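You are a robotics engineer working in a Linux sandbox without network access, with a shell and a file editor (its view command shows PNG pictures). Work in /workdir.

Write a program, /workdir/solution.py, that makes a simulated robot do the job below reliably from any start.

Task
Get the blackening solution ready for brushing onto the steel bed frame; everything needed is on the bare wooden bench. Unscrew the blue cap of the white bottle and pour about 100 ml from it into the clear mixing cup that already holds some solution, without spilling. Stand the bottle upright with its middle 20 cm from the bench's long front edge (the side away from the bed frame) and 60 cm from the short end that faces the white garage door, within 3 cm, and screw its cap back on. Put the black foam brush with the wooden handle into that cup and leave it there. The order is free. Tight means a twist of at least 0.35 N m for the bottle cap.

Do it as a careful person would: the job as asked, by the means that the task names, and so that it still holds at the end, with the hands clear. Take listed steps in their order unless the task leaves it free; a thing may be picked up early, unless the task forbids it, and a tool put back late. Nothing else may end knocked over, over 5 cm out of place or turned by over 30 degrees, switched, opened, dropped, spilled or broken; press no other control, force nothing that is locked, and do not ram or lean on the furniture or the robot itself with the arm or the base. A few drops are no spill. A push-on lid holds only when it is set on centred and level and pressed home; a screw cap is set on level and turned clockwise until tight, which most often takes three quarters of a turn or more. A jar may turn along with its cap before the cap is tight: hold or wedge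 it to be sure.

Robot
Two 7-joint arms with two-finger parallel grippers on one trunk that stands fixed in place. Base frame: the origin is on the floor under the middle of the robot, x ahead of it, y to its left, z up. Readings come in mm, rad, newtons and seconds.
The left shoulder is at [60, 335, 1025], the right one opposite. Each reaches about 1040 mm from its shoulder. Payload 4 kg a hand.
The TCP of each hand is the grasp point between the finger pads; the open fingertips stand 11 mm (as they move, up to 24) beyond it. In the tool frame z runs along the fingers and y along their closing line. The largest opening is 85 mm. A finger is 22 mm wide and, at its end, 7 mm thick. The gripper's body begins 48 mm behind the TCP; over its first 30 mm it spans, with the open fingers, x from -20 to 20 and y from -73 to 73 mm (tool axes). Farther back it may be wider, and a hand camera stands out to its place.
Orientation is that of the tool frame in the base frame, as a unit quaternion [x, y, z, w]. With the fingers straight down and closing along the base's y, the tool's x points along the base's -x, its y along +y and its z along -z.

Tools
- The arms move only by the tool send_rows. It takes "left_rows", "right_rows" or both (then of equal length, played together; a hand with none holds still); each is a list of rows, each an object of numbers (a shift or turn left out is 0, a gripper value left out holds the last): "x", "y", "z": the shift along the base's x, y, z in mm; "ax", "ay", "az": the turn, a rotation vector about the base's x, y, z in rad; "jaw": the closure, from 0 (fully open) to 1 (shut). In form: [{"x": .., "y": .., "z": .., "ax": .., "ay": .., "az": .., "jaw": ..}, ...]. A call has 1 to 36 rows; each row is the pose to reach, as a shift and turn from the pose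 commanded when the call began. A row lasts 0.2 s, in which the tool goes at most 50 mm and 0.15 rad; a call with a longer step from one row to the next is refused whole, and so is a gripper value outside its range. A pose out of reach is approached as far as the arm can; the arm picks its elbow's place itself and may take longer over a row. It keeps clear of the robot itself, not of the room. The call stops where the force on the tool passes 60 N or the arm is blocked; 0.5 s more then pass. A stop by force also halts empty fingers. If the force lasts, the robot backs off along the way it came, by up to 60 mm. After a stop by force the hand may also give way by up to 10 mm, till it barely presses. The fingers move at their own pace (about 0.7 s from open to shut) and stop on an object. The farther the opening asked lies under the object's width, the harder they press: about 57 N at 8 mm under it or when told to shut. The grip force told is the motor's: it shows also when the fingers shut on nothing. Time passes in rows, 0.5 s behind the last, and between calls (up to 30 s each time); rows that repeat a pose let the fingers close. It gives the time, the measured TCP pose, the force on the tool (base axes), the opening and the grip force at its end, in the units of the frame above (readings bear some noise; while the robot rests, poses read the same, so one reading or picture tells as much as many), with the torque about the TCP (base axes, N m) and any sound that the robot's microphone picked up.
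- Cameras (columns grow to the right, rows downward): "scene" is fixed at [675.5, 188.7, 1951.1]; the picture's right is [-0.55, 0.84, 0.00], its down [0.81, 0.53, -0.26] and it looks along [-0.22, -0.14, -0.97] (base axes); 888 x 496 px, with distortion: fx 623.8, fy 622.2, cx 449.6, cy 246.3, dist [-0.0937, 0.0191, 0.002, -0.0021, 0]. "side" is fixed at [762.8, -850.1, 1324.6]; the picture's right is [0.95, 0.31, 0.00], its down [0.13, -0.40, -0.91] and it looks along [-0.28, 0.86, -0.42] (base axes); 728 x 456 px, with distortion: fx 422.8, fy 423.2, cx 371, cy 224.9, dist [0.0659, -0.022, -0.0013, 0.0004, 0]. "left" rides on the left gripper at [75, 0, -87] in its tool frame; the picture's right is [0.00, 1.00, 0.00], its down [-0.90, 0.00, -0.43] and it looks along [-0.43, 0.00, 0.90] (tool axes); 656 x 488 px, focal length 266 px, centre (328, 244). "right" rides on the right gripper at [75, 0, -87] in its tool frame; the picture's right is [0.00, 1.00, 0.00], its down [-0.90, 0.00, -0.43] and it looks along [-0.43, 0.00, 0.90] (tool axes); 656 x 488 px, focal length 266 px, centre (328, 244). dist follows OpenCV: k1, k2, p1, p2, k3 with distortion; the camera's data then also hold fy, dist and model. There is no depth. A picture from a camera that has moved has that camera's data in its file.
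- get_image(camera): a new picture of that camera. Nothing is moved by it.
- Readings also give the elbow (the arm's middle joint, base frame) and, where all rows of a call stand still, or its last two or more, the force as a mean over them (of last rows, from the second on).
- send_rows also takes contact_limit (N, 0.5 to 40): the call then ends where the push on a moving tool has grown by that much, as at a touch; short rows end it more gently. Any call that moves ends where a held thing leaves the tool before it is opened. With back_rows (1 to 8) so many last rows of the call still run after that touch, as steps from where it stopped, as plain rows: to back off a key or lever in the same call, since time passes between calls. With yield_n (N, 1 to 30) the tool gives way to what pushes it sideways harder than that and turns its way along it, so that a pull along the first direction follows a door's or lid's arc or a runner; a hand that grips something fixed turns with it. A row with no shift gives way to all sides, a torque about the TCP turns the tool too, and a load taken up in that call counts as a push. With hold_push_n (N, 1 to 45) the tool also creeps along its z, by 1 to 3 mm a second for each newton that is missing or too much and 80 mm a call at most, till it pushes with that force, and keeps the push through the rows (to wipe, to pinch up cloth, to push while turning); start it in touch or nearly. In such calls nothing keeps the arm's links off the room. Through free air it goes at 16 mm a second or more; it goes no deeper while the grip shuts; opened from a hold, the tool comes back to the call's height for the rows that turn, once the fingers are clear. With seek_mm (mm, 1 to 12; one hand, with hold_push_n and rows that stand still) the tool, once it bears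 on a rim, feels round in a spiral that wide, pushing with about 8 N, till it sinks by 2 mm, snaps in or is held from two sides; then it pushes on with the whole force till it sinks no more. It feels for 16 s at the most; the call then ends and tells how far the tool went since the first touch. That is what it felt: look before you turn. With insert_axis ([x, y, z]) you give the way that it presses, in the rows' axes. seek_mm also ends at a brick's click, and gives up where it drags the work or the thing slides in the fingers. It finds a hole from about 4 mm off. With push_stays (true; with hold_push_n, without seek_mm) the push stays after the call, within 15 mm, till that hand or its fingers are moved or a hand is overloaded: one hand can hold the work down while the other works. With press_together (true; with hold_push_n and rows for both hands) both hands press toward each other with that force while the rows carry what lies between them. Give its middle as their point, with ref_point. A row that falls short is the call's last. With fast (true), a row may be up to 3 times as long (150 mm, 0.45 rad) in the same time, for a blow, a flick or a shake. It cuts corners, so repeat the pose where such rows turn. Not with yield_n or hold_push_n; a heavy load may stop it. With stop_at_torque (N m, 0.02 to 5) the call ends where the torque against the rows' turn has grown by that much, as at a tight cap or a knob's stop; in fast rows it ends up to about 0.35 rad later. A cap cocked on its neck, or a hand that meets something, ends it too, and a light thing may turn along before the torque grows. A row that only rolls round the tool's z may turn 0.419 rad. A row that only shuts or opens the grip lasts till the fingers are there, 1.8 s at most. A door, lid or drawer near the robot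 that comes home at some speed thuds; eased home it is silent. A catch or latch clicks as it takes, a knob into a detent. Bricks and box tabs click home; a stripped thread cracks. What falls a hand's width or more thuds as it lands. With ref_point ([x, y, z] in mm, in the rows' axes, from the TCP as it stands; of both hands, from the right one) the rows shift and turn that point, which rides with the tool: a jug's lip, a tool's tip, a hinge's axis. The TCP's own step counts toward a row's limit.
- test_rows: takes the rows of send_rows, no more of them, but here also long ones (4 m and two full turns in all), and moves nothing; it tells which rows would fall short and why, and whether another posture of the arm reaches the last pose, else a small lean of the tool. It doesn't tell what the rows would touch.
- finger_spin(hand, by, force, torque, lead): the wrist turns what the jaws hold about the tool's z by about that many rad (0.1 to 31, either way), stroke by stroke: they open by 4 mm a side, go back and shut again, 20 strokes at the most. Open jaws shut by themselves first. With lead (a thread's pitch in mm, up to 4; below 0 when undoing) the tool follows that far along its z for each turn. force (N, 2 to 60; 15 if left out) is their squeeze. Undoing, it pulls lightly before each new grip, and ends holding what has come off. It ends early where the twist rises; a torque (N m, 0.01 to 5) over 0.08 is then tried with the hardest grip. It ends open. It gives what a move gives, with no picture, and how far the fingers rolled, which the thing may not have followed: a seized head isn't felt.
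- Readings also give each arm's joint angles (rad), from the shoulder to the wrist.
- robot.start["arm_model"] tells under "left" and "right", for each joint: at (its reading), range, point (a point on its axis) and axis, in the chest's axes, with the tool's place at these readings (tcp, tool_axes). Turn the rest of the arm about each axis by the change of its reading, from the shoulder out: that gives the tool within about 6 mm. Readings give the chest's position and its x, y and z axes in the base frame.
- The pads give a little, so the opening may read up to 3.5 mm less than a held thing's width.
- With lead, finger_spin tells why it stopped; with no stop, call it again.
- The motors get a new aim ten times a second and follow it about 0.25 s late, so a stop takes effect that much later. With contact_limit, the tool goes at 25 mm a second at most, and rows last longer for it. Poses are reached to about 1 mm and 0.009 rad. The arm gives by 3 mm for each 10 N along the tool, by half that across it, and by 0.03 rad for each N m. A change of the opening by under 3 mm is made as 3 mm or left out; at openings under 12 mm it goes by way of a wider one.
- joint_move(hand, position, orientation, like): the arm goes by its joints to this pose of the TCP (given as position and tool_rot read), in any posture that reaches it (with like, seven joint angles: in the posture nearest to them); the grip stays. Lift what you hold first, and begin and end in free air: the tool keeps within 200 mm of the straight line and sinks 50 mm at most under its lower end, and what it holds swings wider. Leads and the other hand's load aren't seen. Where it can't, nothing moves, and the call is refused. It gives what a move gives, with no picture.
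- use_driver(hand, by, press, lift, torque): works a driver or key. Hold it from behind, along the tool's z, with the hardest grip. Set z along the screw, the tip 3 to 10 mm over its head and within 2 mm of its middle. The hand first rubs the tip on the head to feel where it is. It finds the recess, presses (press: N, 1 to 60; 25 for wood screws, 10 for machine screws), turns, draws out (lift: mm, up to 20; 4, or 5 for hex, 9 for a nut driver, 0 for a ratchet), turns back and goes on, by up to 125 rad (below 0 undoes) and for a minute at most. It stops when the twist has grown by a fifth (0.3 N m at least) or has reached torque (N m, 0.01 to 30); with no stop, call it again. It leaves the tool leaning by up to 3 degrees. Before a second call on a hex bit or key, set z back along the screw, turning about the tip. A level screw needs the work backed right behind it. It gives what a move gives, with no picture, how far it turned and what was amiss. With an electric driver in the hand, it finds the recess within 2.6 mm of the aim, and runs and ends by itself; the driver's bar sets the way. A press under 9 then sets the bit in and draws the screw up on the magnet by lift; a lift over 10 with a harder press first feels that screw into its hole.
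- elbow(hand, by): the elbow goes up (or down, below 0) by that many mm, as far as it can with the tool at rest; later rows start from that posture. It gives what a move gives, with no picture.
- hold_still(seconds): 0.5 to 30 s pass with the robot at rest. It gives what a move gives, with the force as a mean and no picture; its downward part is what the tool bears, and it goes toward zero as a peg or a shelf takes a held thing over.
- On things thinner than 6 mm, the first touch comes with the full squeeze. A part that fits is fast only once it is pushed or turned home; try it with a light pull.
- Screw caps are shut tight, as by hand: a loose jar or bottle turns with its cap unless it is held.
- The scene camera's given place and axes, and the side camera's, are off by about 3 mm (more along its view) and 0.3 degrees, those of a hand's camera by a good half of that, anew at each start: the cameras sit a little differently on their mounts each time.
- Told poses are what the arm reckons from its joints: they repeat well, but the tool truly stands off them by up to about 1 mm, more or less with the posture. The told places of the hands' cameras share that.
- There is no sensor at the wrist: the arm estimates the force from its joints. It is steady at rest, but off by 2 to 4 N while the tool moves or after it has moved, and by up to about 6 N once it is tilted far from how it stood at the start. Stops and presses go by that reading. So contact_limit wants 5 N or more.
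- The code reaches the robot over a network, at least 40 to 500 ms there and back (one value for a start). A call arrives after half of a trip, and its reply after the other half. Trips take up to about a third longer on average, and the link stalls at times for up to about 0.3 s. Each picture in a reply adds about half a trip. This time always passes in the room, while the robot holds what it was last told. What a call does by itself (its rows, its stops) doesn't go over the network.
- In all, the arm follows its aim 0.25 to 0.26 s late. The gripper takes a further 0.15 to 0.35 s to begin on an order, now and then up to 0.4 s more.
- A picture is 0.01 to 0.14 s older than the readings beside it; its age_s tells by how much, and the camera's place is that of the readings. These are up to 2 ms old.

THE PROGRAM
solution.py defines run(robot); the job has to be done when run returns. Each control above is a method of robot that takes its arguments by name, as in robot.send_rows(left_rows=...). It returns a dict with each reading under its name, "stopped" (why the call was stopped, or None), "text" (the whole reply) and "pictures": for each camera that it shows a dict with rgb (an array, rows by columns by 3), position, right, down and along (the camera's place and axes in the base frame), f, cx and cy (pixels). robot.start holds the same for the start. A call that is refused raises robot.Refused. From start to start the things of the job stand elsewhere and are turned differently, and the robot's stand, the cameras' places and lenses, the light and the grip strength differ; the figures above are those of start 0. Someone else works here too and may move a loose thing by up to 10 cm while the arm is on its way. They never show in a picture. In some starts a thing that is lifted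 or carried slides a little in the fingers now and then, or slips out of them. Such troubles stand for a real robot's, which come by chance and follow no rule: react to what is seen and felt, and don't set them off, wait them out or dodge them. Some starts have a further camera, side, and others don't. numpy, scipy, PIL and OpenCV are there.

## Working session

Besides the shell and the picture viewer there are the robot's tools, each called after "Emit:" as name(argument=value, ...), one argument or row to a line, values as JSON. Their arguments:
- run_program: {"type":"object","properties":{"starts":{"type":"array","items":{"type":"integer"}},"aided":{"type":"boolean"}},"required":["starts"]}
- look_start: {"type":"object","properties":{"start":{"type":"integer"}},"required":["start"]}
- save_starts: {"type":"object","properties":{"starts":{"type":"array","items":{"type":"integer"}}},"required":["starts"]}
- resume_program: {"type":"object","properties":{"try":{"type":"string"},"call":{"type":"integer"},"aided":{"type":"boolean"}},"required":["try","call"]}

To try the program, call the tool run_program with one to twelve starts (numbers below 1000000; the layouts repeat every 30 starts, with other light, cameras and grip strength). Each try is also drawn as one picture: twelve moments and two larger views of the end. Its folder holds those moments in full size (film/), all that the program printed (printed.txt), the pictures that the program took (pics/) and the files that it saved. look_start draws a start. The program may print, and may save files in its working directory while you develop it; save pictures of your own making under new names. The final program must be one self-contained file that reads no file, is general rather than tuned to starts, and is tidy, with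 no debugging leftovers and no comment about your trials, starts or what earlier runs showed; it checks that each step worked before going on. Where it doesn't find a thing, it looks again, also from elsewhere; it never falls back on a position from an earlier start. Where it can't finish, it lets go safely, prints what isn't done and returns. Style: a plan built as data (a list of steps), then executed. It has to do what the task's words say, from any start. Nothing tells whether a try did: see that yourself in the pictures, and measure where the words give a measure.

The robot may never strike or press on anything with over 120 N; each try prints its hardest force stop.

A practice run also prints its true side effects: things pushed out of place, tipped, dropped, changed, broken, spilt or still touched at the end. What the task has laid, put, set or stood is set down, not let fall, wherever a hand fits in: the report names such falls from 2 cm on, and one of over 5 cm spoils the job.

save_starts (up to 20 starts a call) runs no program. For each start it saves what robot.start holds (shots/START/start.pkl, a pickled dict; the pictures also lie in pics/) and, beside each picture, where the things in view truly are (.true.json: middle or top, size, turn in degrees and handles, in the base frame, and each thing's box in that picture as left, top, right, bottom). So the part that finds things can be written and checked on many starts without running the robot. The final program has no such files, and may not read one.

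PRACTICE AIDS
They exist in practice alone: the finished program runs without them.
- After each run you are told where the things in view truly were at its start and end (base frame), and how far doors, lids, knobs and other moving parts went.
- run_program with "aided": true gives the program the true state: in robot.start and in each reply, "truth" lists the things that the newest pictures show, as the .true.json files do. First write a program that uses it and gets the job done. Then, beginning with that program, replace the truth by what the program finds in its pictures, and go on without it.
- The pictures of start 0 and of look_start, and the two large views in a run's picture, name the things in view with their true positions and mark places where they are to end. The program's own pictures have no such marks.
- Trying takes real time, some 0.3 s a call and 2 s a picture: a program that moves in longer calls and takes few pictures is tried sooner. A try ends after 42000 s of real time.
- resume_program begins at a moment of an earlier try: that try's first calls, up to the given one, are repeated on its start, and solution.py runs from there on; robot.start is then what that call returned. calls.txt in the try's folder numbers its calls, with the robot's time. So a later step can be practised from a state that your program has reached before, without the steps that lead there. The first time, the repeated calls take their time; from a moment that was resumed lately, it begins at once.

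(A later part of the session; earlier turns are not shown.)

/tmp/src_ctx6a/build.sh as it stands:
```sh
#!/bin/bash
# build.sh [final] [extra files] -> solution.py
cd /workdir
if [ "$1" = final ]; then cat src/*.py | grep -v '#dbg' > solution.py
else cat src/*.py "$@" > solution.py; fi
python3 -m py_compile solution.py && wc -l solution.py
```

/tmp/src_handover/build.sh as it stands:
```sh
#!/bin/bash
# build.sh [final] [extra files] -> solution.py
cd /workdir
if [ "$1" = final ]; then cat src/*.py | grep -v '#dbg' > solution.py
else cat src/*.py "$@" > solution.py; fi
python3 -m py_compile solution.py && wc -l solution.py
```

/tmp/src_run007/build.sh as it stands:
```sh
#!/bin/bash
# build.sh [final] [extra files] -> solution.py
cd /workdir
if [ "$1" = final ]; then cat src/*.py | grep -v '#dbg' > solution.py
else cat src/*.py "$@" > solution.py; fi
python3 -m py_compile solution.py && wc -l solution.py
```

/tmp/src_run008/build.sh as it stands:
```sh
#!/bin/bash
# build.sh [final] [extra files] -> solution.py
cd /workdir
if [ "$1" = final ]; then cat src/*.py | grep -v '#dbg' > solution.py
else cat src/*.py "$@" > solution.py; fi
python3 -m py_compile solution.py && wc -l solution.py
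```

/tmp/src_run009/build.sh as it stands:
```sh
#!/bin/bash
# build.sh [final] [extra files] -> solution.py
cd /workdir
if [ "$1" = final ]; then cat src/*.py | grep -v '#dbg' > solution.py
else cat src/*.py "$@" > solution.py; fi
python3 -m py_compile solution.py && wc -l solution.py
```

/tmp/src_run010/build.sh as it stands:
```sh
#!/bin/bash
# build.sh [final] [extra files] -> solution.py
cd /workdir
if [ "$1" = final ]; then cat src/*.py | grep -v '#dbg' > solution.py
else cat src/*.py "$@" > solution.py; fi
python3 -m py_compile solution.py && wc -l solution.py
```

Emit:
run_program(
  starts=[13,2,10,20,28,23],
)

```text
start 13: the program ran to its end; ended at 220 s after 121 calls; force stops 0; side effects: none; picture: runs/016_start13/film.png
truly, at the start (base frame, mm): blackener bottle middle [657.0, -63.0, 884.0], turned 1.0 degrees; mixing cup middle [609.0, 124.0, 862.0], turned -122.0 degrees; bare bench top top [905.0, -165.0, 800.0], turned -90.0 degrees; foam brush middle [659.0, -397.0, 808.0], turned 39.0 degrees; bottle cap middle [657.0, -63.0, 963.0], turned 1.0 degrees
truly, at the end (base frame, mm): blackener bottle middle [706.0, -100.0, 884.0], turned 0.0 degrees; mixing cup middle [609.0, 124.0, 862.0], turned -122.0 degrees; bare bench top top [905.0, -165.0, 800.0], turned -90.0 degrees; foam brush middle [594.0, 111.0, 889.0], turned 46.0 degrees
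Trying to dip the brush: the left hand did not get there (stopped in row 8 (left hand): the held thing left the tool; the commanded pose is now the measured one).
done

start 2: the program ran to its end; ended at 152 s after 81 calls; force stops 0; side effects: none; picture: runs/016_start2/film.png
truly, at the start (base frame, mm): blackener bottle middle [727.0, -157.0, 884.0], turned -87.0 degrees; mixing cup middle [597.0, 124.0, 862.0], turned -175.0 degrees; bare bench top top [905.0, -115.0, 800.0], turned -90.0 degrees; foam brush middle [704.0, -305.0, 808.0], turned 60.0 degrees; bottle cap middle [727.0, -157.0, 963.0], turned -87.0 degrees
truly, at the end (base frame, mm): blackener bottle middle [702.0, -55.0, 884.0], turned -63.0 degrees; mixing cup middle [597.0, 124.0, 862.0], turned -175.0 degrees; bare bench top top [905.0, -115.0, 800.0], turned -90.0 degrees; foam brush middle [593.0, 106.0, 890.0], turned 76.0 degrees
done

start 10: the program ran to its end; ended at 205 s after 97 calls; force stops 0; side effects: none; picture: runs/016_start10/film.png
truly, at the start (base frame, mm): blackener bottle middle [696.0, -2.0, 884.0], turned 18.0 degrees; mixing cup middle [651.0, 238.0, 862.0], turned 132.0 degrees; bare bench top top [905.0, -115.0, 800.0], turned -90.0 degrees; foam brush middle [668.0, -248.0, 808.0], turned 170.0 degrees; bottle cap middle [696.0, -2.0, 963.0], turned 18.0 degrees
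truly, at the end (base frame, mm): blackener bottle middle [710.0, -48.0, 884.0], turned 18.0 degrees; mixing cup middle [651.0, 238.0, 862.0], turned 132.0 degrees; bare bench top top [905.0, -115.0, 800.0], turned -90.0 degrees; foam brush middle [646.0, 258.0, 889.0], turned -70.0 degrees
Trying to dip the brush: the brush is not between the fingers.
done

start 20: the program ran to its end; ended at 122 s after 64 calls; force stops 0; side effects: none; picture: runs/016_start20/film.png
truly, at the start (base frame, mm): blackener bottle middle [601.0, 88.0, 884.0], turned -129.0 degrees; mixing cup middle [560.0, 345.0, 862.0], turned 72.0 degrees; bare bench top top [905.0, -65.0, 800.0], turned -90.0 degrees; foam brush middle [608.0, -209.0, 808.0], turned -42.0 degrees; bottle cap middle [601.0, 88.0, 963.0], turned -129.0 degrees
truly, at the end (base frame, mm): blackener bottle middle [712.0, 3.0, 884.0], turned -129.0 degrees; mixing cup middle [560.0, 345.0, 862.0], turned 72.0 degrees; bare bench top top [905.0, -65.0, 800.0], turned -90.0 degrees; foam brush middle [563.0, 326.0, 890.0], turned 100.0 degrees
done

start 28: the program ran to its end; ended at 166 s after 82 calls; force stops 0; side effects: none; picture: runs/016_start28/film.png
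truly, at the start (base frame, mm): blackener bottle middle [683.0, 19.0, 884.0], turned 22.0 degrees; mixing cup middle [747.0, 160.0, 862.0], turned 93.0 degrees; bare bench top top [955.0, -65.0, 800.0], turned -90.0 degrees; foam brush middle [757.0, -254.0, 808.0], turned -115.0 degrees; bottle cap middle [683.0, 19.0, 963.0], turned 22.0 degrees
truly, at the end (base frame, mm): blackener bottle middle [760.0, -3.0, 884.0], turned 32.0 degrees; mixing cup middle [747.0, 160.0, 862.0], turned 93.0 degrees; bare bench top top [955.0, -65.0, 800.0], turned -90.0 degrees; foam brush middle [757.0, 175.0, 890.0], turned -119.0 degrees
done

start 23: the program ran to its end; ended at 204 s after 103 calls; force stops 0; side effects: none; picture: runs/016_start23/film.png
truly, at the start (base frame, mm): blackener bottle middle [601.0, 207.0, 884.0], turned 91.0 degrees; mixing cup middle [715.0, 102.0, 862.0], turned -102.0 degrees; bare bench top top [955.0, -115.0, 800.0], turned -90.0 degrees; foam brush middle [596.0, 14.0, 808.0], turned -103.0 degrees; bottle cap middle [601.0, 207.0, 963.0], turned 91.0 degrees
truly, at the end (base frame, mm): blackener bottle middle [762.0, -49.0, 884.0], turned 171.0 degrees; mixing cup middle [715.0, 102.0, 862.0], turned -102.0 degrees; bare bench top top [955.0, -115.0, 800.0], turned -90.0 degrees; foam brush middle [730.0, 113.0, 890.0], turned -146.0 degrees
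Trying to dip the brush: the brush is not between the fingers.
done
```

```bash
cd /workdir && for s in 10 23 13; do echo == $s; grep -v travel runs/016_start$s/notes.txt | sed -n '/dip the brush/,$p' | cut -c1-190; done
```

```text
== 10
t 57 ===== dip the brush
t 57 cup far [655.38 238.42] 0.71
t 57 bottle far [711.95 -48.35] 0.76
t 57 cup far [655.38 238.42] 0.71
t 57 brush far [ 669.32 -249.91    2.97] 0.88
t 57 brush far [ 669.36 -249.92    2.97] 0.88
t 57 bottle far [711.95 -48.15] 0.76
t 57 cup far [655.38 238.42] 0.71
t 57 brush far [ 669.33 -249.94    2.97] 0.88
t 57 brush far [ 669.03 -249.64    2.97] 0.88
brush plan 3.42 right along 0 pitch 90 rolled 1 by [-3.48 12.58  2.44] to [160. 790.] yaw -49 RELAY
brush near [ 662.09 -245.34    2.97] 0.82
between the fingers 0.05 [ 0.41 -0.46  0.15]
TROUBLE the brush is not between the fingers
t 85 ===== dip the brush
t 85 cup far [655.38 238.42] 0.70
t 90 bottle far [711.95 -48.37] 0.76
t 90 cup far [655.38 238.42] 0.72
t 90 brush far [ 692.77 -158.96    2.98] 0.89
MOVED brush [ 662.09 -245.34    2.97] [ 692.77 -158.96    2.98]
t 90 brush far [ 692.71 -159.01    2.98] 0.89
t 90 bottle far [711.95 -48.15] 0.76
t 90 cup far [655.38 238.42] 0.71
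t 90 brush far [ 692.77 -158.96    2.98] 0.88
t 90 brush far [ 692.77 -158.96    2.98] 0.89
brush plan 4.39 right along -58 pitch 110 rolled 1 by [-26.83 -78.32   2.44] to [160. 790.] yaw -49 RELAY
brush near [ 692.46 -156.6     2.98] 0.77
between the fingers 0.41 [-0.49  0.03 -0.41]
brush width 9.9 [ 750.2 -166.1  828.5]
t 113 bottle far [711.73 -48.13] 0.75
t 113 cup far [655.38 238.42] 0.71
bare at cup 0.00
brush laid [ 666.56 -237.66  806.6 ]
t 133 bottle far [711.95 -48.15] 0.76
t 133 cup far [655.38 238.42] 0.71
t 133 brush far [ 666.23 -239.      5.41] 0.87
t 133 brush far [ 666.19 -239.04    5.41] 0.87
brush plan 2.41 left along -66 pitch 58 rolled 0 by [-90.2  306.84   2.09] to [ 68.23 484.19] yaw 70 spin 40 lean 0
brush near [ 667.12 -239.39   -0.86] 0.77
between the fingers 0.83 [-0.21 -0.33  0.1 ]
brush width 9.9 [ 623.9 -188.5  828.7]
t 154 bottle far [711.95 -48.15] 0.77
t 154 cup far [655.38 238.42] 0.71
bare at cup 0.00
t 161 bottle far [711.95 -48.35] 0.76
t 161 cup far [655.38 238.42] 0.71
bare at cup 0.00
brush in hand [-0.4  -0.42  0.05] 0.68
brush in hand [-1.03 -0.39  0.04] 0.72
t 167 bottle far [711.95 -48.35] 0.76
t 167 cup far [655.38 238.44] 0.72
bare at cup 0.00
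re-centre [0.2  0.43 0.34] [0.04 0.02 0.  ]
lowered [-0.2   0.47  0.56] 9.9
t 178 bottle far [711.95 -48.15] 0.76
t 178 cup far [655.69 238.93] 0.66
bare at cup 0.00
t 191 bottle far [711.95 -48.35] 0.76
t 191 cup far [655.38 238.42] 0.69
t 191 brush far [ 799.78 -634.32    1.27] 0.43
t 205 cup close [650.94 235.73] 0.77
foam share 0.48
t 205 END
== 23
t 65 ===== dip the brush
t 65 cup far [714.53 101.59] 0.79
t 65 bottle far [761.21 -47.51] 0.76
t 65 cup far [714.53 101.59] 0.79
t 65 brush far [596.06  14.94   4.47] 0.86
t 65 brush far [596.    15.17   4.47] 0.86
t 65 bottle far [761.21 -47.71] 0.76
t 65 cup far [714.53 101.59] 0.79
t 65 brush far [596.21  15.19   4.47] 0.86
t 65 brush far [596.21  15.33   4.47] 0.86
brush plan 4.43 left along 3 pitch 110 rolled 1 by [ 79.7  284.02   0.35] to [120. 250.] yaw -83 RELAY
brush near [595.17  12.27   4.47] 0.75
between the fingers 0.67 [-0.26 -0.93 -0.51]
brush width 9.9 [594.2   8.1 828.8]
t 91 bottle far [761.4  -47.71] 0.76
t 91 cup far [714.53 101.59] 0.80
bare at cup 0.00
brush laid [675.67 299.54 806.49]
t 107 bottle far [761.21 -47.71] 0.76
t 107 cup far [714.53 101.59] 0.79
t 107 brush far [673.38 300.62  -1.44] 0.46
t 107 brush far [673.34 300.67  -1.44] 0.46
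t 107 brush far [ 894.86 -392.61    0.04] 0.53
t 107 brush far [673.38 300.62  -1.44] 0.46
t 107 brush far [ 894.91 -392.25    0.04] 0.52
t 107 brush far [678.95 313.46  -1.41] 0.33
t 107 brush far [905.75 345.21   4.37] 0.24
posture off [-0.22  0.03 -0.22  1.63  0.01  1.06 -0.  ] [-0.    0.03  0.    1.63  0.    1.06 -0.  ]
t 118 brush close [677.03 299.8    4.82] 0.48
t 118 brush far [677.05 299.89   4.82] 0.48
t 125 brush far [675.82 301.12   4.83] 0.72
brush plan 2.01 left along -66 pitch 58 rolled 0 by [-62.03 -42.88  -0.35] to [ 57.72 292.45] yaw -103 spin -40 lean 0
brush near [676.31 302.14  -1.45] 0.74
between the fingers 0.05 [-0.78 -0.12 -0.  ]
TROUBLE the brush is not between the fingers
t 145 ===== dip the brush
t 145 cup far [714.53 101.59] 0.79
t 149 bottle far [761.21 -47.71] 0.76
t 149 cup far [714.53 101.59] 0.79
t 149 brush far [615.61 272.69   4.87] 0.88
MOVED brush [676.31 302.14  -1.45] [615.61 272.69   4.87]
t 149 brush far [615.66 272.65   4.87] 0.88
t 149 bottle far [761.21 -47.71] 0.76
t 149 cup far [714.53 101.59] 0.79
t 149 brush far [615.61 272.88   4.87] 0.88
t 149 brush far [615.5  272.72   4.87] 0.88
brush plan 1.75 left along -66 pitch 58 rolled 0 by [45.94 35.95 -0.35] to [105.63 240.48] yaw -101 spin -40 lean 0
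brush near [615.97 273.32   4.88] 0.67
between the fingers 0.54 [0.37 0.62 0.4 ]
brush width 9.9 [605.3 339.9 829.2]
t 164 bottle far [761.21 -47.71] 0.76
t 164 cup far [714.53 101.59] 0.79
bare at cup 0.00
t 168 bottle far [761.21 -47.71] 0.76
t 168 cup far [714.53 101.59] 0.79
bare at cup 0.00
brush in hand [1.89 0.01 0.01] 0.69
brush in hand [ 1.64 -0.11  0.01] 0.71
t 174 bottle far [761.4  -47.71] 0.76
t 174 cup far [714.53 101.39] 0.78
bare at cup 0.00
re-centre [-0.27  0.06  0.37] [-0.    0.01  0.  ]
lowered [-0.33  0.24  0.43] 9.9
t 184 bottle far [761.21 -47.71] 0.76
t 184 cup far [714.13 101.39] 0.74
bare at cup 0.00
t 197 bottle far [761.21 -47.71] 0.76
t 197 cup far [714.53 101.63] 0.77
t 197 brush far [ 893.18 -393.56   -0.  ] 0.53
t 204 cup close [715.09 100.7 ] 0.81
foam share 0.50
t 204 END
== 13
t 50 ===== dip the brush
t 50 cup far [605.14 123.86] 0.67
t 50 bottle far [702.3  -99.21] 0.76
t 50 cup far [604.92 123.86] 0.67
t 50 brush far [ 654.6  -395.07    0.7 ] 0.89
t 50 brush far [ 654.72 -394.95    0.7 ] 0.89
t 50 bottle far [702.3  -99.21] 0.76
t 50 cup far [604.92 123.86] 0.67
t 50 brush far [ 654.6  -395.07    0.7 ] 0.88
t 50 brush far [ 654.6  -395.07    0.7 ] 0.89
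brush plan 5.61 right along 0 pitch 90 rolled 0 by [ 9.2  45.22 -1.75] to [160. 850.] yaw -60 RELAY
brush near [ 655.16 -398.47    0.68] 0.68
between the fingers 0.55 [ 0.34 -0.03  0.95]
brush width 9.9 [ 655.5 -398.6  827.4]
t 72 bottle far [702.3  -99.21] 0.76
t 72 cup far [605.14 123.86] 0.67
bare at cup 0.22
brush laid [ 663.12 -349.07  809.45]
t 89 bottle far [702.52 -99.21] 0.76
t 89 cup far [604.92 123.86] 0.67
t 89 brush far [ 661.27 -348.61    5.24] 0.89
t 89 brush far [ 661.02 -348.1    -1.04] 0.89
brush plan 4.71 left along -66 pitch 58 rolled 0 by [-75.18 330.13   1.75] to [ 84.02 519.11] yaw 39 spin 40 lean -14
brush near [ 664.52 -351.31   -1.05] 0.81
between the fingers 0.85 [-0.28  0.05  0.7 ]
brush width 9.9 [ 631.1 -293.4  829. ]
t 110 bottle far [702.3  -99.21] 0.77
t 110 cup far [605.14 123.86] 0.67
bare at cup 0.22
left stopped: stopped in row 8 (left hand): the held thing left the tool; the commanded pose is now the measured one [ 491.3 -182.1  860.4] [ 1.7 -0.7 -2. ]
left short [ 491.3 -182.1  860.4] [536.85 -61.8  860.4 ] [ 1.42  0.87  0.67  1.48 -0.23  0.49 -0.62] ht_elbow: [105.1, -370.0, 1441.0]
left joints allow a turn about the tool's z of: [4.712, -3.142]
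chest position: [-0.0, 0.2, 1024.8]
chest axes: [[1.0, 0.0, 0.0], [0.0, 1.0, 0.0], [0.0, 0.0, 1.0]]
stopped in row 8 (left hand): the held thing left the tool; the commanded pose is now the measured one
TROUBLE the left hand did not get there (stopped in row 8 (left hand): the held thing left the tool; the commanded pose is now the measured one)
t 117 ===== dip the brush
t 117 cup far [605.14 123.86] 0.67
t 127 bottle far [702.3  -99.21] 0.76
t 127 cup far [604.92 123.86] 0.67
t 127 brush far [ 569.52 -246.94    5.73] 0.88
t 127 bottle far [702.52 -99.21] 0.76
t 127 cup far [604.92 123.86] 0.67
t 127 brush far [ 569.52 -246.94    5.73] 0.88
brush plan 5.11 right along 0 pitch 90 rolled 0 by [  54.28 -102.9    -0.7 ] to [120. 850.] yaw -71 RELAY
brush near [ 570.55 -248.78    5.73] 0.90
between the fingers 0.70 [ 0.05  0.38 -0.25]
brush width 9.9 [ 570.8 -248.3  826.5]
t 143 bottle far [702.3  -99.21] 0.77
t 143 cup far [605.14 123.86] 0.67
bare at cup 0.22
brush laid [ 623.39 -350.25  810.35]
t 156 bottle far [702.52 -99.21] 0.76
t 156 cup far [604.92 123.86] 0.67
t 156 brush far [ 621.29 -348.9    -1.24] 0.88
t 156 brush far [ 621.3  -348.9     5.04] 0.88
brush plan 3.99 left along -67 pitch 49 rolled 0 by [-16.36 661.63  -0.35] to [103.   188.79] yaw -91 spin -39 lean 0
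brush near [ 623.83 -351.33   -1.24] 0.81
between the fingers 0.81 [ 0.04 -0.89  0.89]
brush width 9.9 [ 601.6 -288.1  828.1]
t 176 bottle far [702.51 -99.21] 0.77
t 176 cup far [604.92 123.86] 0.67
bare at cup 0.22
t 185 bottle far [702.3  -99.21] 0.76
t 185 cup far [604.92 123.86] 0.67
bare at cup 0.25
brush in hand [-0.37 -0.68  0.03] 0.74
brush in hand [-1.35  0.18  0.1 ] 0.77
t 190 bottle far [702.3  -99.21] 0.76
t 190 cup far [604.68 123.86] 0.68
bare at cup 0.24
re-centre [ 0.4   0.19 -1.11] [-0.07  0.06 -0.  ]
lowered [0.2  0.21 1.11] 9.9
t 199 bottle far [702.52 -99.21] 0.76
t 199 cup far [604.46 123.4 ] 0.74
bare at cup 0.06
t 210 bottle far [702.3  -99.21] 0.76
t 210 cup far [604.46 123.4 ] 0.71
t 210 brush far [ 811.28 -348.32   -0.05] 0.49
t 220 cup close [608.36 122.73] 0.93
foam share 0.67
t 220 END
```

```bash
cd /workdir && src/build.sh && df -h /workdir | tail -1 && du -sh runs
```

```text
2243 solution.py
/dev/vda        252G  4.7G   77G   6% /
3.0G	runs
```

Emit:
run_program(
  starts=[60,61,62,63,64,65,66,67,68,69,70,71],
)

```text
start 60: the program ran to its end; ended at 427 s after 205 calls; force stops 0; side effects: none; picture: runs/017_start60/film.png
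truly, at the start (base frame, mm): blackener bottle middle [602.0, -19.0, 884.0], turned -2.0 degrees; mixing cup middle [563.0, 337.0, 862.0], turned -122.0 degrees; bare bench top top [855.0, -115.0, 800.0], turned -90.0 degrees; foam brush middle [607.0, -311.0, 808.0], turned -143.0 degrees; bottle cap middle [602.0, -19.0, 963.0], turned -2.0 degrees
truly, at the end (base frame, mm): blackener bottle middle [654.0, -54.0, 884.0], turned -56.0 degrees; mixing cup middle [563.0, 337.0, 862.0], turned -122.0 degrees; bare bench top top [855.0, -115.0, 800.0], turned -90.0 degrees; foam brush middle [566.0, 313.0, 906.0], turned 96.0 degrees
truly, parts that move: degreaser spray trigger turns from 0 (shut) to 20 (open) degrees: -0 at the start, -0 to -0 on the way, -0 at the end
Poured about 117 ml.

start 61: the program ran to its end; ended at 417 s after 195 calls; force stops 0; side effects: none; picture: runs/017_start61/film.png
truly, at the start (base frame, mm): blackener bottle middle [666.0, -140.0, 884.0], turned -5.0 degrees; mixing cup middle [607.0, 358.0, 862.0], turned -92.0 degrees; bare bench top top [855.0, -65.0, 800.0], turned -90.0 degrees; foam brush middle [606.0, -284.0, 808.0], turned -8.0 degrees; bottle cap middle [666.0, -140.0, 963.0], turned -5.0 degrees; levelling foot middle [817.0, -70.0, 1017.0], turned -90.0 degrees
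truly, at the end (base frame, mm): blackener bottle middle [651.0, -1.0, 884.0], turned 26.0 degrees; mixing cup middle [607.0, 358.0, 862.0], turned -92.0 degrees; bare bench top top [855.0, -65.0, 800.0], turned -90.0 degrees; foam brush middle [614.0, 335.0, 904.0], turned 108.0 degrees
truly, parts that move: degreaser spray trigger turns from 0 (shut) to 20 (open) degrees: -0 at the start, -0 to -0 on the way, -0 at the end
Poured about 94 ml.

start 62: the program ran to its end; ended at 457 s after 218 calls; force stops 0; side effects: none; picture: runs/017_start62/film.png
truly, at the start (base frame, mm): blackener bottle middle [727.0, -157.0, 884.0], turned -87.0 degrees; mixing cup middle [597.0, 124.0, 862.0], turned -174.0 degrees; bare bench top top [905.0, -115.0, 800.0], turned -90.0 degrees; foam brush middle [704.0, -305.0, 808.0], turned 60.0 degrees; bottle cap middle [727.0, -157.0, 963.0], turned -87.0 degrees
truly, at the end (base frame, mm): blackener bottle middle [705.0, -48.0, 884.0], turned -57.0 degrees; mixing cup middle [597.0, 124.0, 862.0], turned -175.0 degrees; bare bench top top [905.0, -115.0, 800.0], turned -90.0 degrees; foam brush middle [582.0, 103.0, 904.0], turned 49.0 degrees
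Poured about 108 ml.

start 63: the program ran to its end; ended at 509 s after 239 calls; force stops 0; side effects: none; picture: runs/017_start63/film.png
truly, at the start (base frame, mm): blackener bottle middle [677.0, -25.0, 884.0], turned -90.0 degrees; mixing cup middle [682.0, 354.0, 862.0], turned 3.0 degrees; bare bench top top [955.0, -165.0, 800.0], turned -90.0 degrees; foam brush middle [716.0, -264.0, 808.0], turned -112.0 degrees; bottle cap middle [677.0, -25.0, 963.0], turned -90.0 degrees
truly, at the end (base frame, mm): blackener bottle middle [756.0, -101.0, 884.0], turned -55.0 degrees; mixing cup middle [682.0, 354.0, 862.0], turned 3.0 degrees; bare bench top top [955.0, -165.0, 800.0], turned -90.0 degrees; foam brush middle [685.0, 331.0, 904.0], turned 93.0 degrees
truly, parts that move: degreaser spray trigger turns from 0 (shut) to 20 (open) degrees: -0 at the start, -0 to -0 on the way, -0 at the end
Trying to put the brush into the cup: the brush is not between the fingers.
Poured about 97 ml.

start 64: the program ran to its end; ended at 426 s after 207 calls; force stops 0; side effects: none; picture: runs/017_start64/film.png
truly, at the start (base frame, mm): blackener bottle middle [691.0, 119.0, 884.0], turned 88.0 degrees; mixing cup middle [696.0, 340.0, 862.0], turned -150.0 degrees; bare bench top top [955.0, -115.0, 800.0], turned -90.0 degrees; foam brush middle [727.0, -449.0, 808.0], turned -133.0 degrees; bottle cap middle [691.0, 119.0, 963.0], turned 88.0 degrees
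truly, at the end (base frame, mm): blackener bottle middle [760.0, -46.0, 884.0], turned 43.0 degrees; mixing cup middle [696.0, 340.0, 862.0], turned -150.0 degrees; bare bench top top [955.0, -115.0, 800.0], turned -90.0 degrees; foam brush middle [686.0, 363.0, 903.0], turned -64.0 degrees
truly, parts that move: degreaser spray trigger turns from 0 (shut) to 20 (open) degrees: -0 at the start, -0 to -0 on the way, -0 at the end
Poured about 105 ml.

start 65: the program ran to its end; ended at 430 s after 212 calls; force stops 0; side effects: none; picture: runs/017_start65/film.png
truly, at the start (base frame, mm): blackener bottle middle [641.0, 5.0, 884.0], turned -160.0 degrees; mixing cup middle [762.0, 239.0, 862.0], turned -39.0 degrees; bare bench top top [955.0, -115.0, 800.0], turned -90.0 degrees; foam brush middle [671.0, -344.0, 808.0], turned 69.0 degrees; bottle cap middle [641.0, 5.0, 963.0], turned -160.0 degrees
truly, at the end (base frame, mm): blackener bottle middle [756.0, -46.0, 884.0], turned -137.0 degrees; mixing cup middle [762.0, 239.0, 862.0], turned -39.0 degrees; bare bench top top [955.0, -115.0, 800.0], turned -90.0 degrees; foam brush middle [749.0, 216.0, 903.0], turned 61.0 degrees
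truly, parts that move: degreaser spray trigger turns from 0 (shut) to 20 (open) degrees: -0 at the start, -0 to -0 on the way, -0 at the end
Poured about 108 ml.

start 66: the program ran to its end; ended at 475 s after 236 calls; force stops 0; side effects: none; picture: runs/017_start66/film.png
truly, at the start (base frame, mm): blackener bottle middle [638.0, 238.0, 884.0], turned 80.0 degrees; mixing cup middle [630.0, 407.0, 862.0], turned 125.0 degrees; bare bench top top [905.0, -115.0, 800.0], turned -90.0 degrees; foam brush middle [556.0, -417.0, 808.0], turned 98.0 degrees; bottle cap middle [638.0, 238.0, 963.0], turned 80.0 degrees
truly, at the end (base frame, mm): blackener bottle middle [708.0, -60.0, 884.0], turned 6.0 degrees; mixing cup middle [630.0, 407.0, 862.0], turned 125.0 degrees; bare bench top top [905.0, -115.0, 800.0], turned -90.0 degrees; foam brush middle [612.0, 426.0, 905.0], turned -43.0 degrees
truly, parts that move: degreaser spray trigger turns from 0 (shut) to 20 (open) degrees: -0 at the start, -0 to -0 on the way, -0 at the end
Trying to put the brush into the cup: the brush is not between the fingers.
Poured about 116 ml.

start 67: the program ran to its end; ended at 528 s after 205 calls; force stops 0; side effects: none; picture: runs/017_start67/film.png
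truly, at the start (base frame, mm): blackener bottle middle [585.0, -82.0, 884.0], turned 21.0 degrees; mixing cup middle [554.0, 115.0, 862.0], turned -10.0 degrees; bare bench top top [905.0, -115.0, 800.0], turned -90.0 degrees; foam brush middle [692.0, -272.0, 808.0], turned -133.0 degrees; bottle cap middle [585.0, -82.0, 963.0], turned 21.0 degrees
truly, at the end (base frame, mm): blackener bottle middle [707.0, -52.0, 884.0], turned 29.0 degrees; mixing cup middle [554.0, 115.0, 862.0], turned -10.0 degrees; bare bench top top [905.0, -115.0, 800.0], turned -90.0 degrees; foam brush middle [533.0, 129.0, 903.0], turned -29.0 degrees
Poured about 102 ml.

start 68: the program ran to its end; ended at 423 s after 205 calls; force stops 0; side effects: none; picture: runs/017_start68/film.png
truly, at the start (base frame, mm): blackener bottle middle [759.0, 84.0, 884.0], turned 29.0 degrees; mixing cup middle [631.0, 342.0, 862.0], turned 82.0 degrees; bare bench top top [955.0, -115.0, 800.0], turned -90.0 degrees; foam brush middle [797.0, -263.0, 808.0], turned -116.0 degrees; bottle cap middle [759.0, 84.0, 963.0], turned 29.0 degrees
truly, at the end (base frame, mm): blackener bottle middle [753.0, -49.0, 884.0], turned -9.0 degrees; mixing cup middle [631.0, 342.0, 862.0], turned 82.0 degrees; bare bench top top [955.0, -115.0, 800.0], turned -90.0 degrees; foam brush middle [640.0, 320.0, 904.0], turned 114.0 degrees
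Poured about 96 ml.

start 69: the program ran to its end; ended at 469 s after 203 calls; force stops 0; side effects: none; picture: runs/017_start69/film.png
truly, at the start (base frame, mm): blackener bottle middle [568.0, -116.0, 884.0], turned 117.0 degrees; mixing cup middle [641.0, 52.0, 862.0], turned 28.0 degrees; bare bench top top [905.0, -165.0, 800.0], turned -90.0 degrees; foam brush middle [631.0, -527.0, 808.0], turned 171.0 degrees; bottle cap middle [568.0, -116.0, 963.0], turned 117.0 degrees
truly, at the end (base frame, mm): blackener bottle middle [708.0, -104.0, 884.0], turned 152.0 degrees; mixing cup middle [641.0, 52.0, 862.0], turned 28.0 degrees; bare bench top top [905.0, -165.0, 800.0], turned -90.0 degrees; foam brush middle [623.0, 70.0, 904.0], turned -42.0 degrees
Poured about 108 ml.

start 70: the program ran to its end; ended at 428 s after 216 calls; force stops 0; side effects: none; picture: runs/017_start70/film.png
truly, at the start (base frame, mm): blackener bottle middle [696.0, -2.0, 884.0], turned 18.0 degrees; mixing cup middle [651.0, 238.0, 862.0], turned 132.0 degrees; bare bench top top [905.0, -115.0, 800.0], turned -90.0 degrees; foam brush middle [668.0, -248.0, 808.0], turned 170.0 degrees; bottle cap middle [696.0, -2.0, 963.0], turned 18.0 degrees
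truly, at the end (base frame, mm): blackener bottle middle [712.0, -54.0, 884.0], turned -19.0 degrees; mixing cup middle [651.0, 238.0, 862.0], turned 132.0 degrees; bare bench top top [905.0, -115.0, 800.0], turned -90.0 degrees; foam brush middle [649.0, 214.0, 905.0], turned 89.0 degrees
truly, parts that move: degreaser spray trigger turns from 0 (shut) to 20 (open) degrees: -0 at the start, -0 to -0 on the way, -0 at the end
Poured about 103 ml.

start 71: the program ran to its end; ended at 466 s after 216 calls; force stops 0; side effects: none; picture: runs/017_start71/film.png
truly, at the start (base frame, mm): blackener bottle middle [502.0, 19.0, 884.0], turned 0.0 degrees; mixing cup middle [621.0, 499.0, 862.0], turned -131.0 degrees; bare bench top top [855.0, -65.0, 800.0], turned -90.0 degrees; foam brush middle [602.0, -374.0, 808.0], turned 72.0 degrees; bottle cap middle [502.0, 19.0, 963.0], turned 0.0 degrees
truly, at the end (base frame, mm): blackener bottle middle [655.0, -9.0, 884.0], turned 12.0 degrees; mixing cup middle [621.0, 499.0, 862.0], turned -131.0 degrees; bare bench top top [855.0, -65.0, 800.0], turned -90.0 degrees; foam brush middle [630.0, 477.0, 906.0], turned 113.0 degrees
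truly, parts that move: degreaser spray trigger turns from 0 (shut) to 20 (open) degrees: -0 at the start, -0 to -0 on the way, -0 at the end
Poured about 110 ml.
```

```bash
cd /workdir && cp -r src /tmp/src_run017 && cp -r src dev/src_run017 && for s in 60 61 62 63 64 65 66 67 68 69 70 71; do echo == $s; grep -E "TROUBLE|MOVED|cap seen|sunk|foam share|stopped:|END" runs/017_start$s/notes.txt | sed -e 's/^spin {\(.\{12\}\).*stopped:/spin \1 stopped:/' | cut -c1-150; done
```

```text
== 60
cap seen at [  1.77   2.51 156.63] 0.62
spin 'by': -14.0, stopped: it has come off its thread and is still held
sunk 8.6
spin 'by': 14.0,  stopped: the twist at the wrist rose to the torque asked for
cap seen at [  4.    -3.34 155.52] 0.66
foam share 0.94
t 427 END poured 117
== 61
cap seen at [ -0.26  -2.81 155.19] 0.52
spin 'by': -14.0, stopped: it has come off its thread and is still held
sunk 9.7
spin 'by': 14.0,  stopped: the twist at the wrist rose to the torque asked for
cap seen at [  4.47  -4.3  155.24] 0.59
foam share 0.83
t 417 END poured 94
== 62
cap seen at [  0.7   -2.14 154.66] 0.53
spin 'by': -14.0, stopped: it has come off its thread and is still held
sunk 7.6
spin 'by': 14.0,  stopped: the twist at the wrist rose to the torque asked for
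cap seen at [  3.15  -5.41 154.89] 0.60
foam share 0.59
t 456 END poured 108
== 63
cap seen at [  0.    -0.52 153.09] 0.67
spin 'by': -14.0, stopped: it has come off its thread and is still held
sunk 9.2
spin 'by': 14.0,  stopped: the twist at the wrist rose to the torque asked for
cap seen at [  1.05  -0.22 152.89] 0.61
TROUBLE the brush is not between the fingers
MOVED brush [ 717.42 -292.73   -0.92] [ 755.71 -355.37    5.37]
foam share 0.84
t 509 END poured 97
== 64
cap seen at [  0.43   1.4  157.96] 0.55
spin 'by': -14.0, stopped: it has come off its thread and is still held
sunk 7.9
spin 'by': 14.0,  stopped: the twist at the wrist rose to the torque asked for
cap seen at [  1.21   0.44 157.94] 0.54
foam share 0.72
t 426 END poured 105
== 65
cap seen at [ -0.52  -2.02 156.24] 0.58
spin 'by': -14.0, stopped: it has come off its thread and is still held
sunk 8.9
spin 'by': 14.0,  stopped: the twist at the wrist rose to the torque asked for
cap seen at [  1.2   -1.59 156.03] 0.60
foam share 0.61
t 430 END poured 108
== 66
cap seen at [  6.57   1.83 154.11] 0.61
spin 'by': -14.0, stopped: it has come off its thread and is still held
sunk 8.3
spin 'by': 14.0,  stopped: the twist at the wrist rose to the torque asked for
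cap seen at [  2.34  -1.44 154.11] 0.52
TROUBLE the brush is not between the fingers
MOVED brush [624.08 166.95   1.36] [592.83 112.32   1.31]
foam share 0.79
t 474 END poured 116
== 67
cap seen at [  0.73  -0.85 155.37] 0.62
spin 'by': -14.0, stopped: it has come off its thread and is still held
sunk 8.3
spin 'by': 14.0,  stopped: the twist at the wrist rose to the torque asked for
cap seen at [  5.49  -3.99 155.43] 0.57
foam share 0.60
t 527 END poured 102
== 68
cap seen at [  5.47  -1.34 153.34] 0.55
spin 'by': -14.0, stopped: it has come off its thread and is still held
sunk 8.7
spin 'by': 14.0,  stopped: the twist at the wrist rose to the torque asked for
cap seen at [  0.16  -0.76 153.85] 0.57
foam share 0.67
t 423 END poured 96
== 69
cap seen at [  2.84   1.51 156.67] 0.63
spin 'by': -14.0, stopped: it has come off its thread and is still held
sunk 9.1
spin 'by': 14.0,  stopped: the twist at the wrist rose to the torque asked for
cap seen at [  2.61  -0.15 157.47] 0.64
foam share 0.66
t 469 END poured 108
== 70
cap seen at [  1.51   0.34 155.13] 0.60
spin 'by': -14.0, stopped: it has come off its thread and is still held
right stopped: stopped in row 12 (right hand): the force on the tool changed by as much as was asked; the commanded pose now lies on the row's line, a
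MOVED cap [ 628.11 -414.82] [ 631.77 -398.6 ]
sunk 7.7
spin 'by': 14.0,  stopped: the twist at the wrist rose to the torque asked for
cap seen at [  1.32  -0.35 155.07] 0.53
MOVED brush [ 669.58 -242.5    -0.87] [ 667.35 -227.92    5.41]
foam share 0.72
t 428 END poured 103
== 71
cap seen at [  1.66  -6.71 156.52] 0.64
spin 'by': -14.0, stopped: it has come off its thread and is still held
sunk 8.1
spin 'by': 14.0,  stopped: the twist at the wrist rose to the torque asked for
cap seen at [  1.47  -3.52 156.51] 0.64
foam share 0.62
t 466 END poured 110
```

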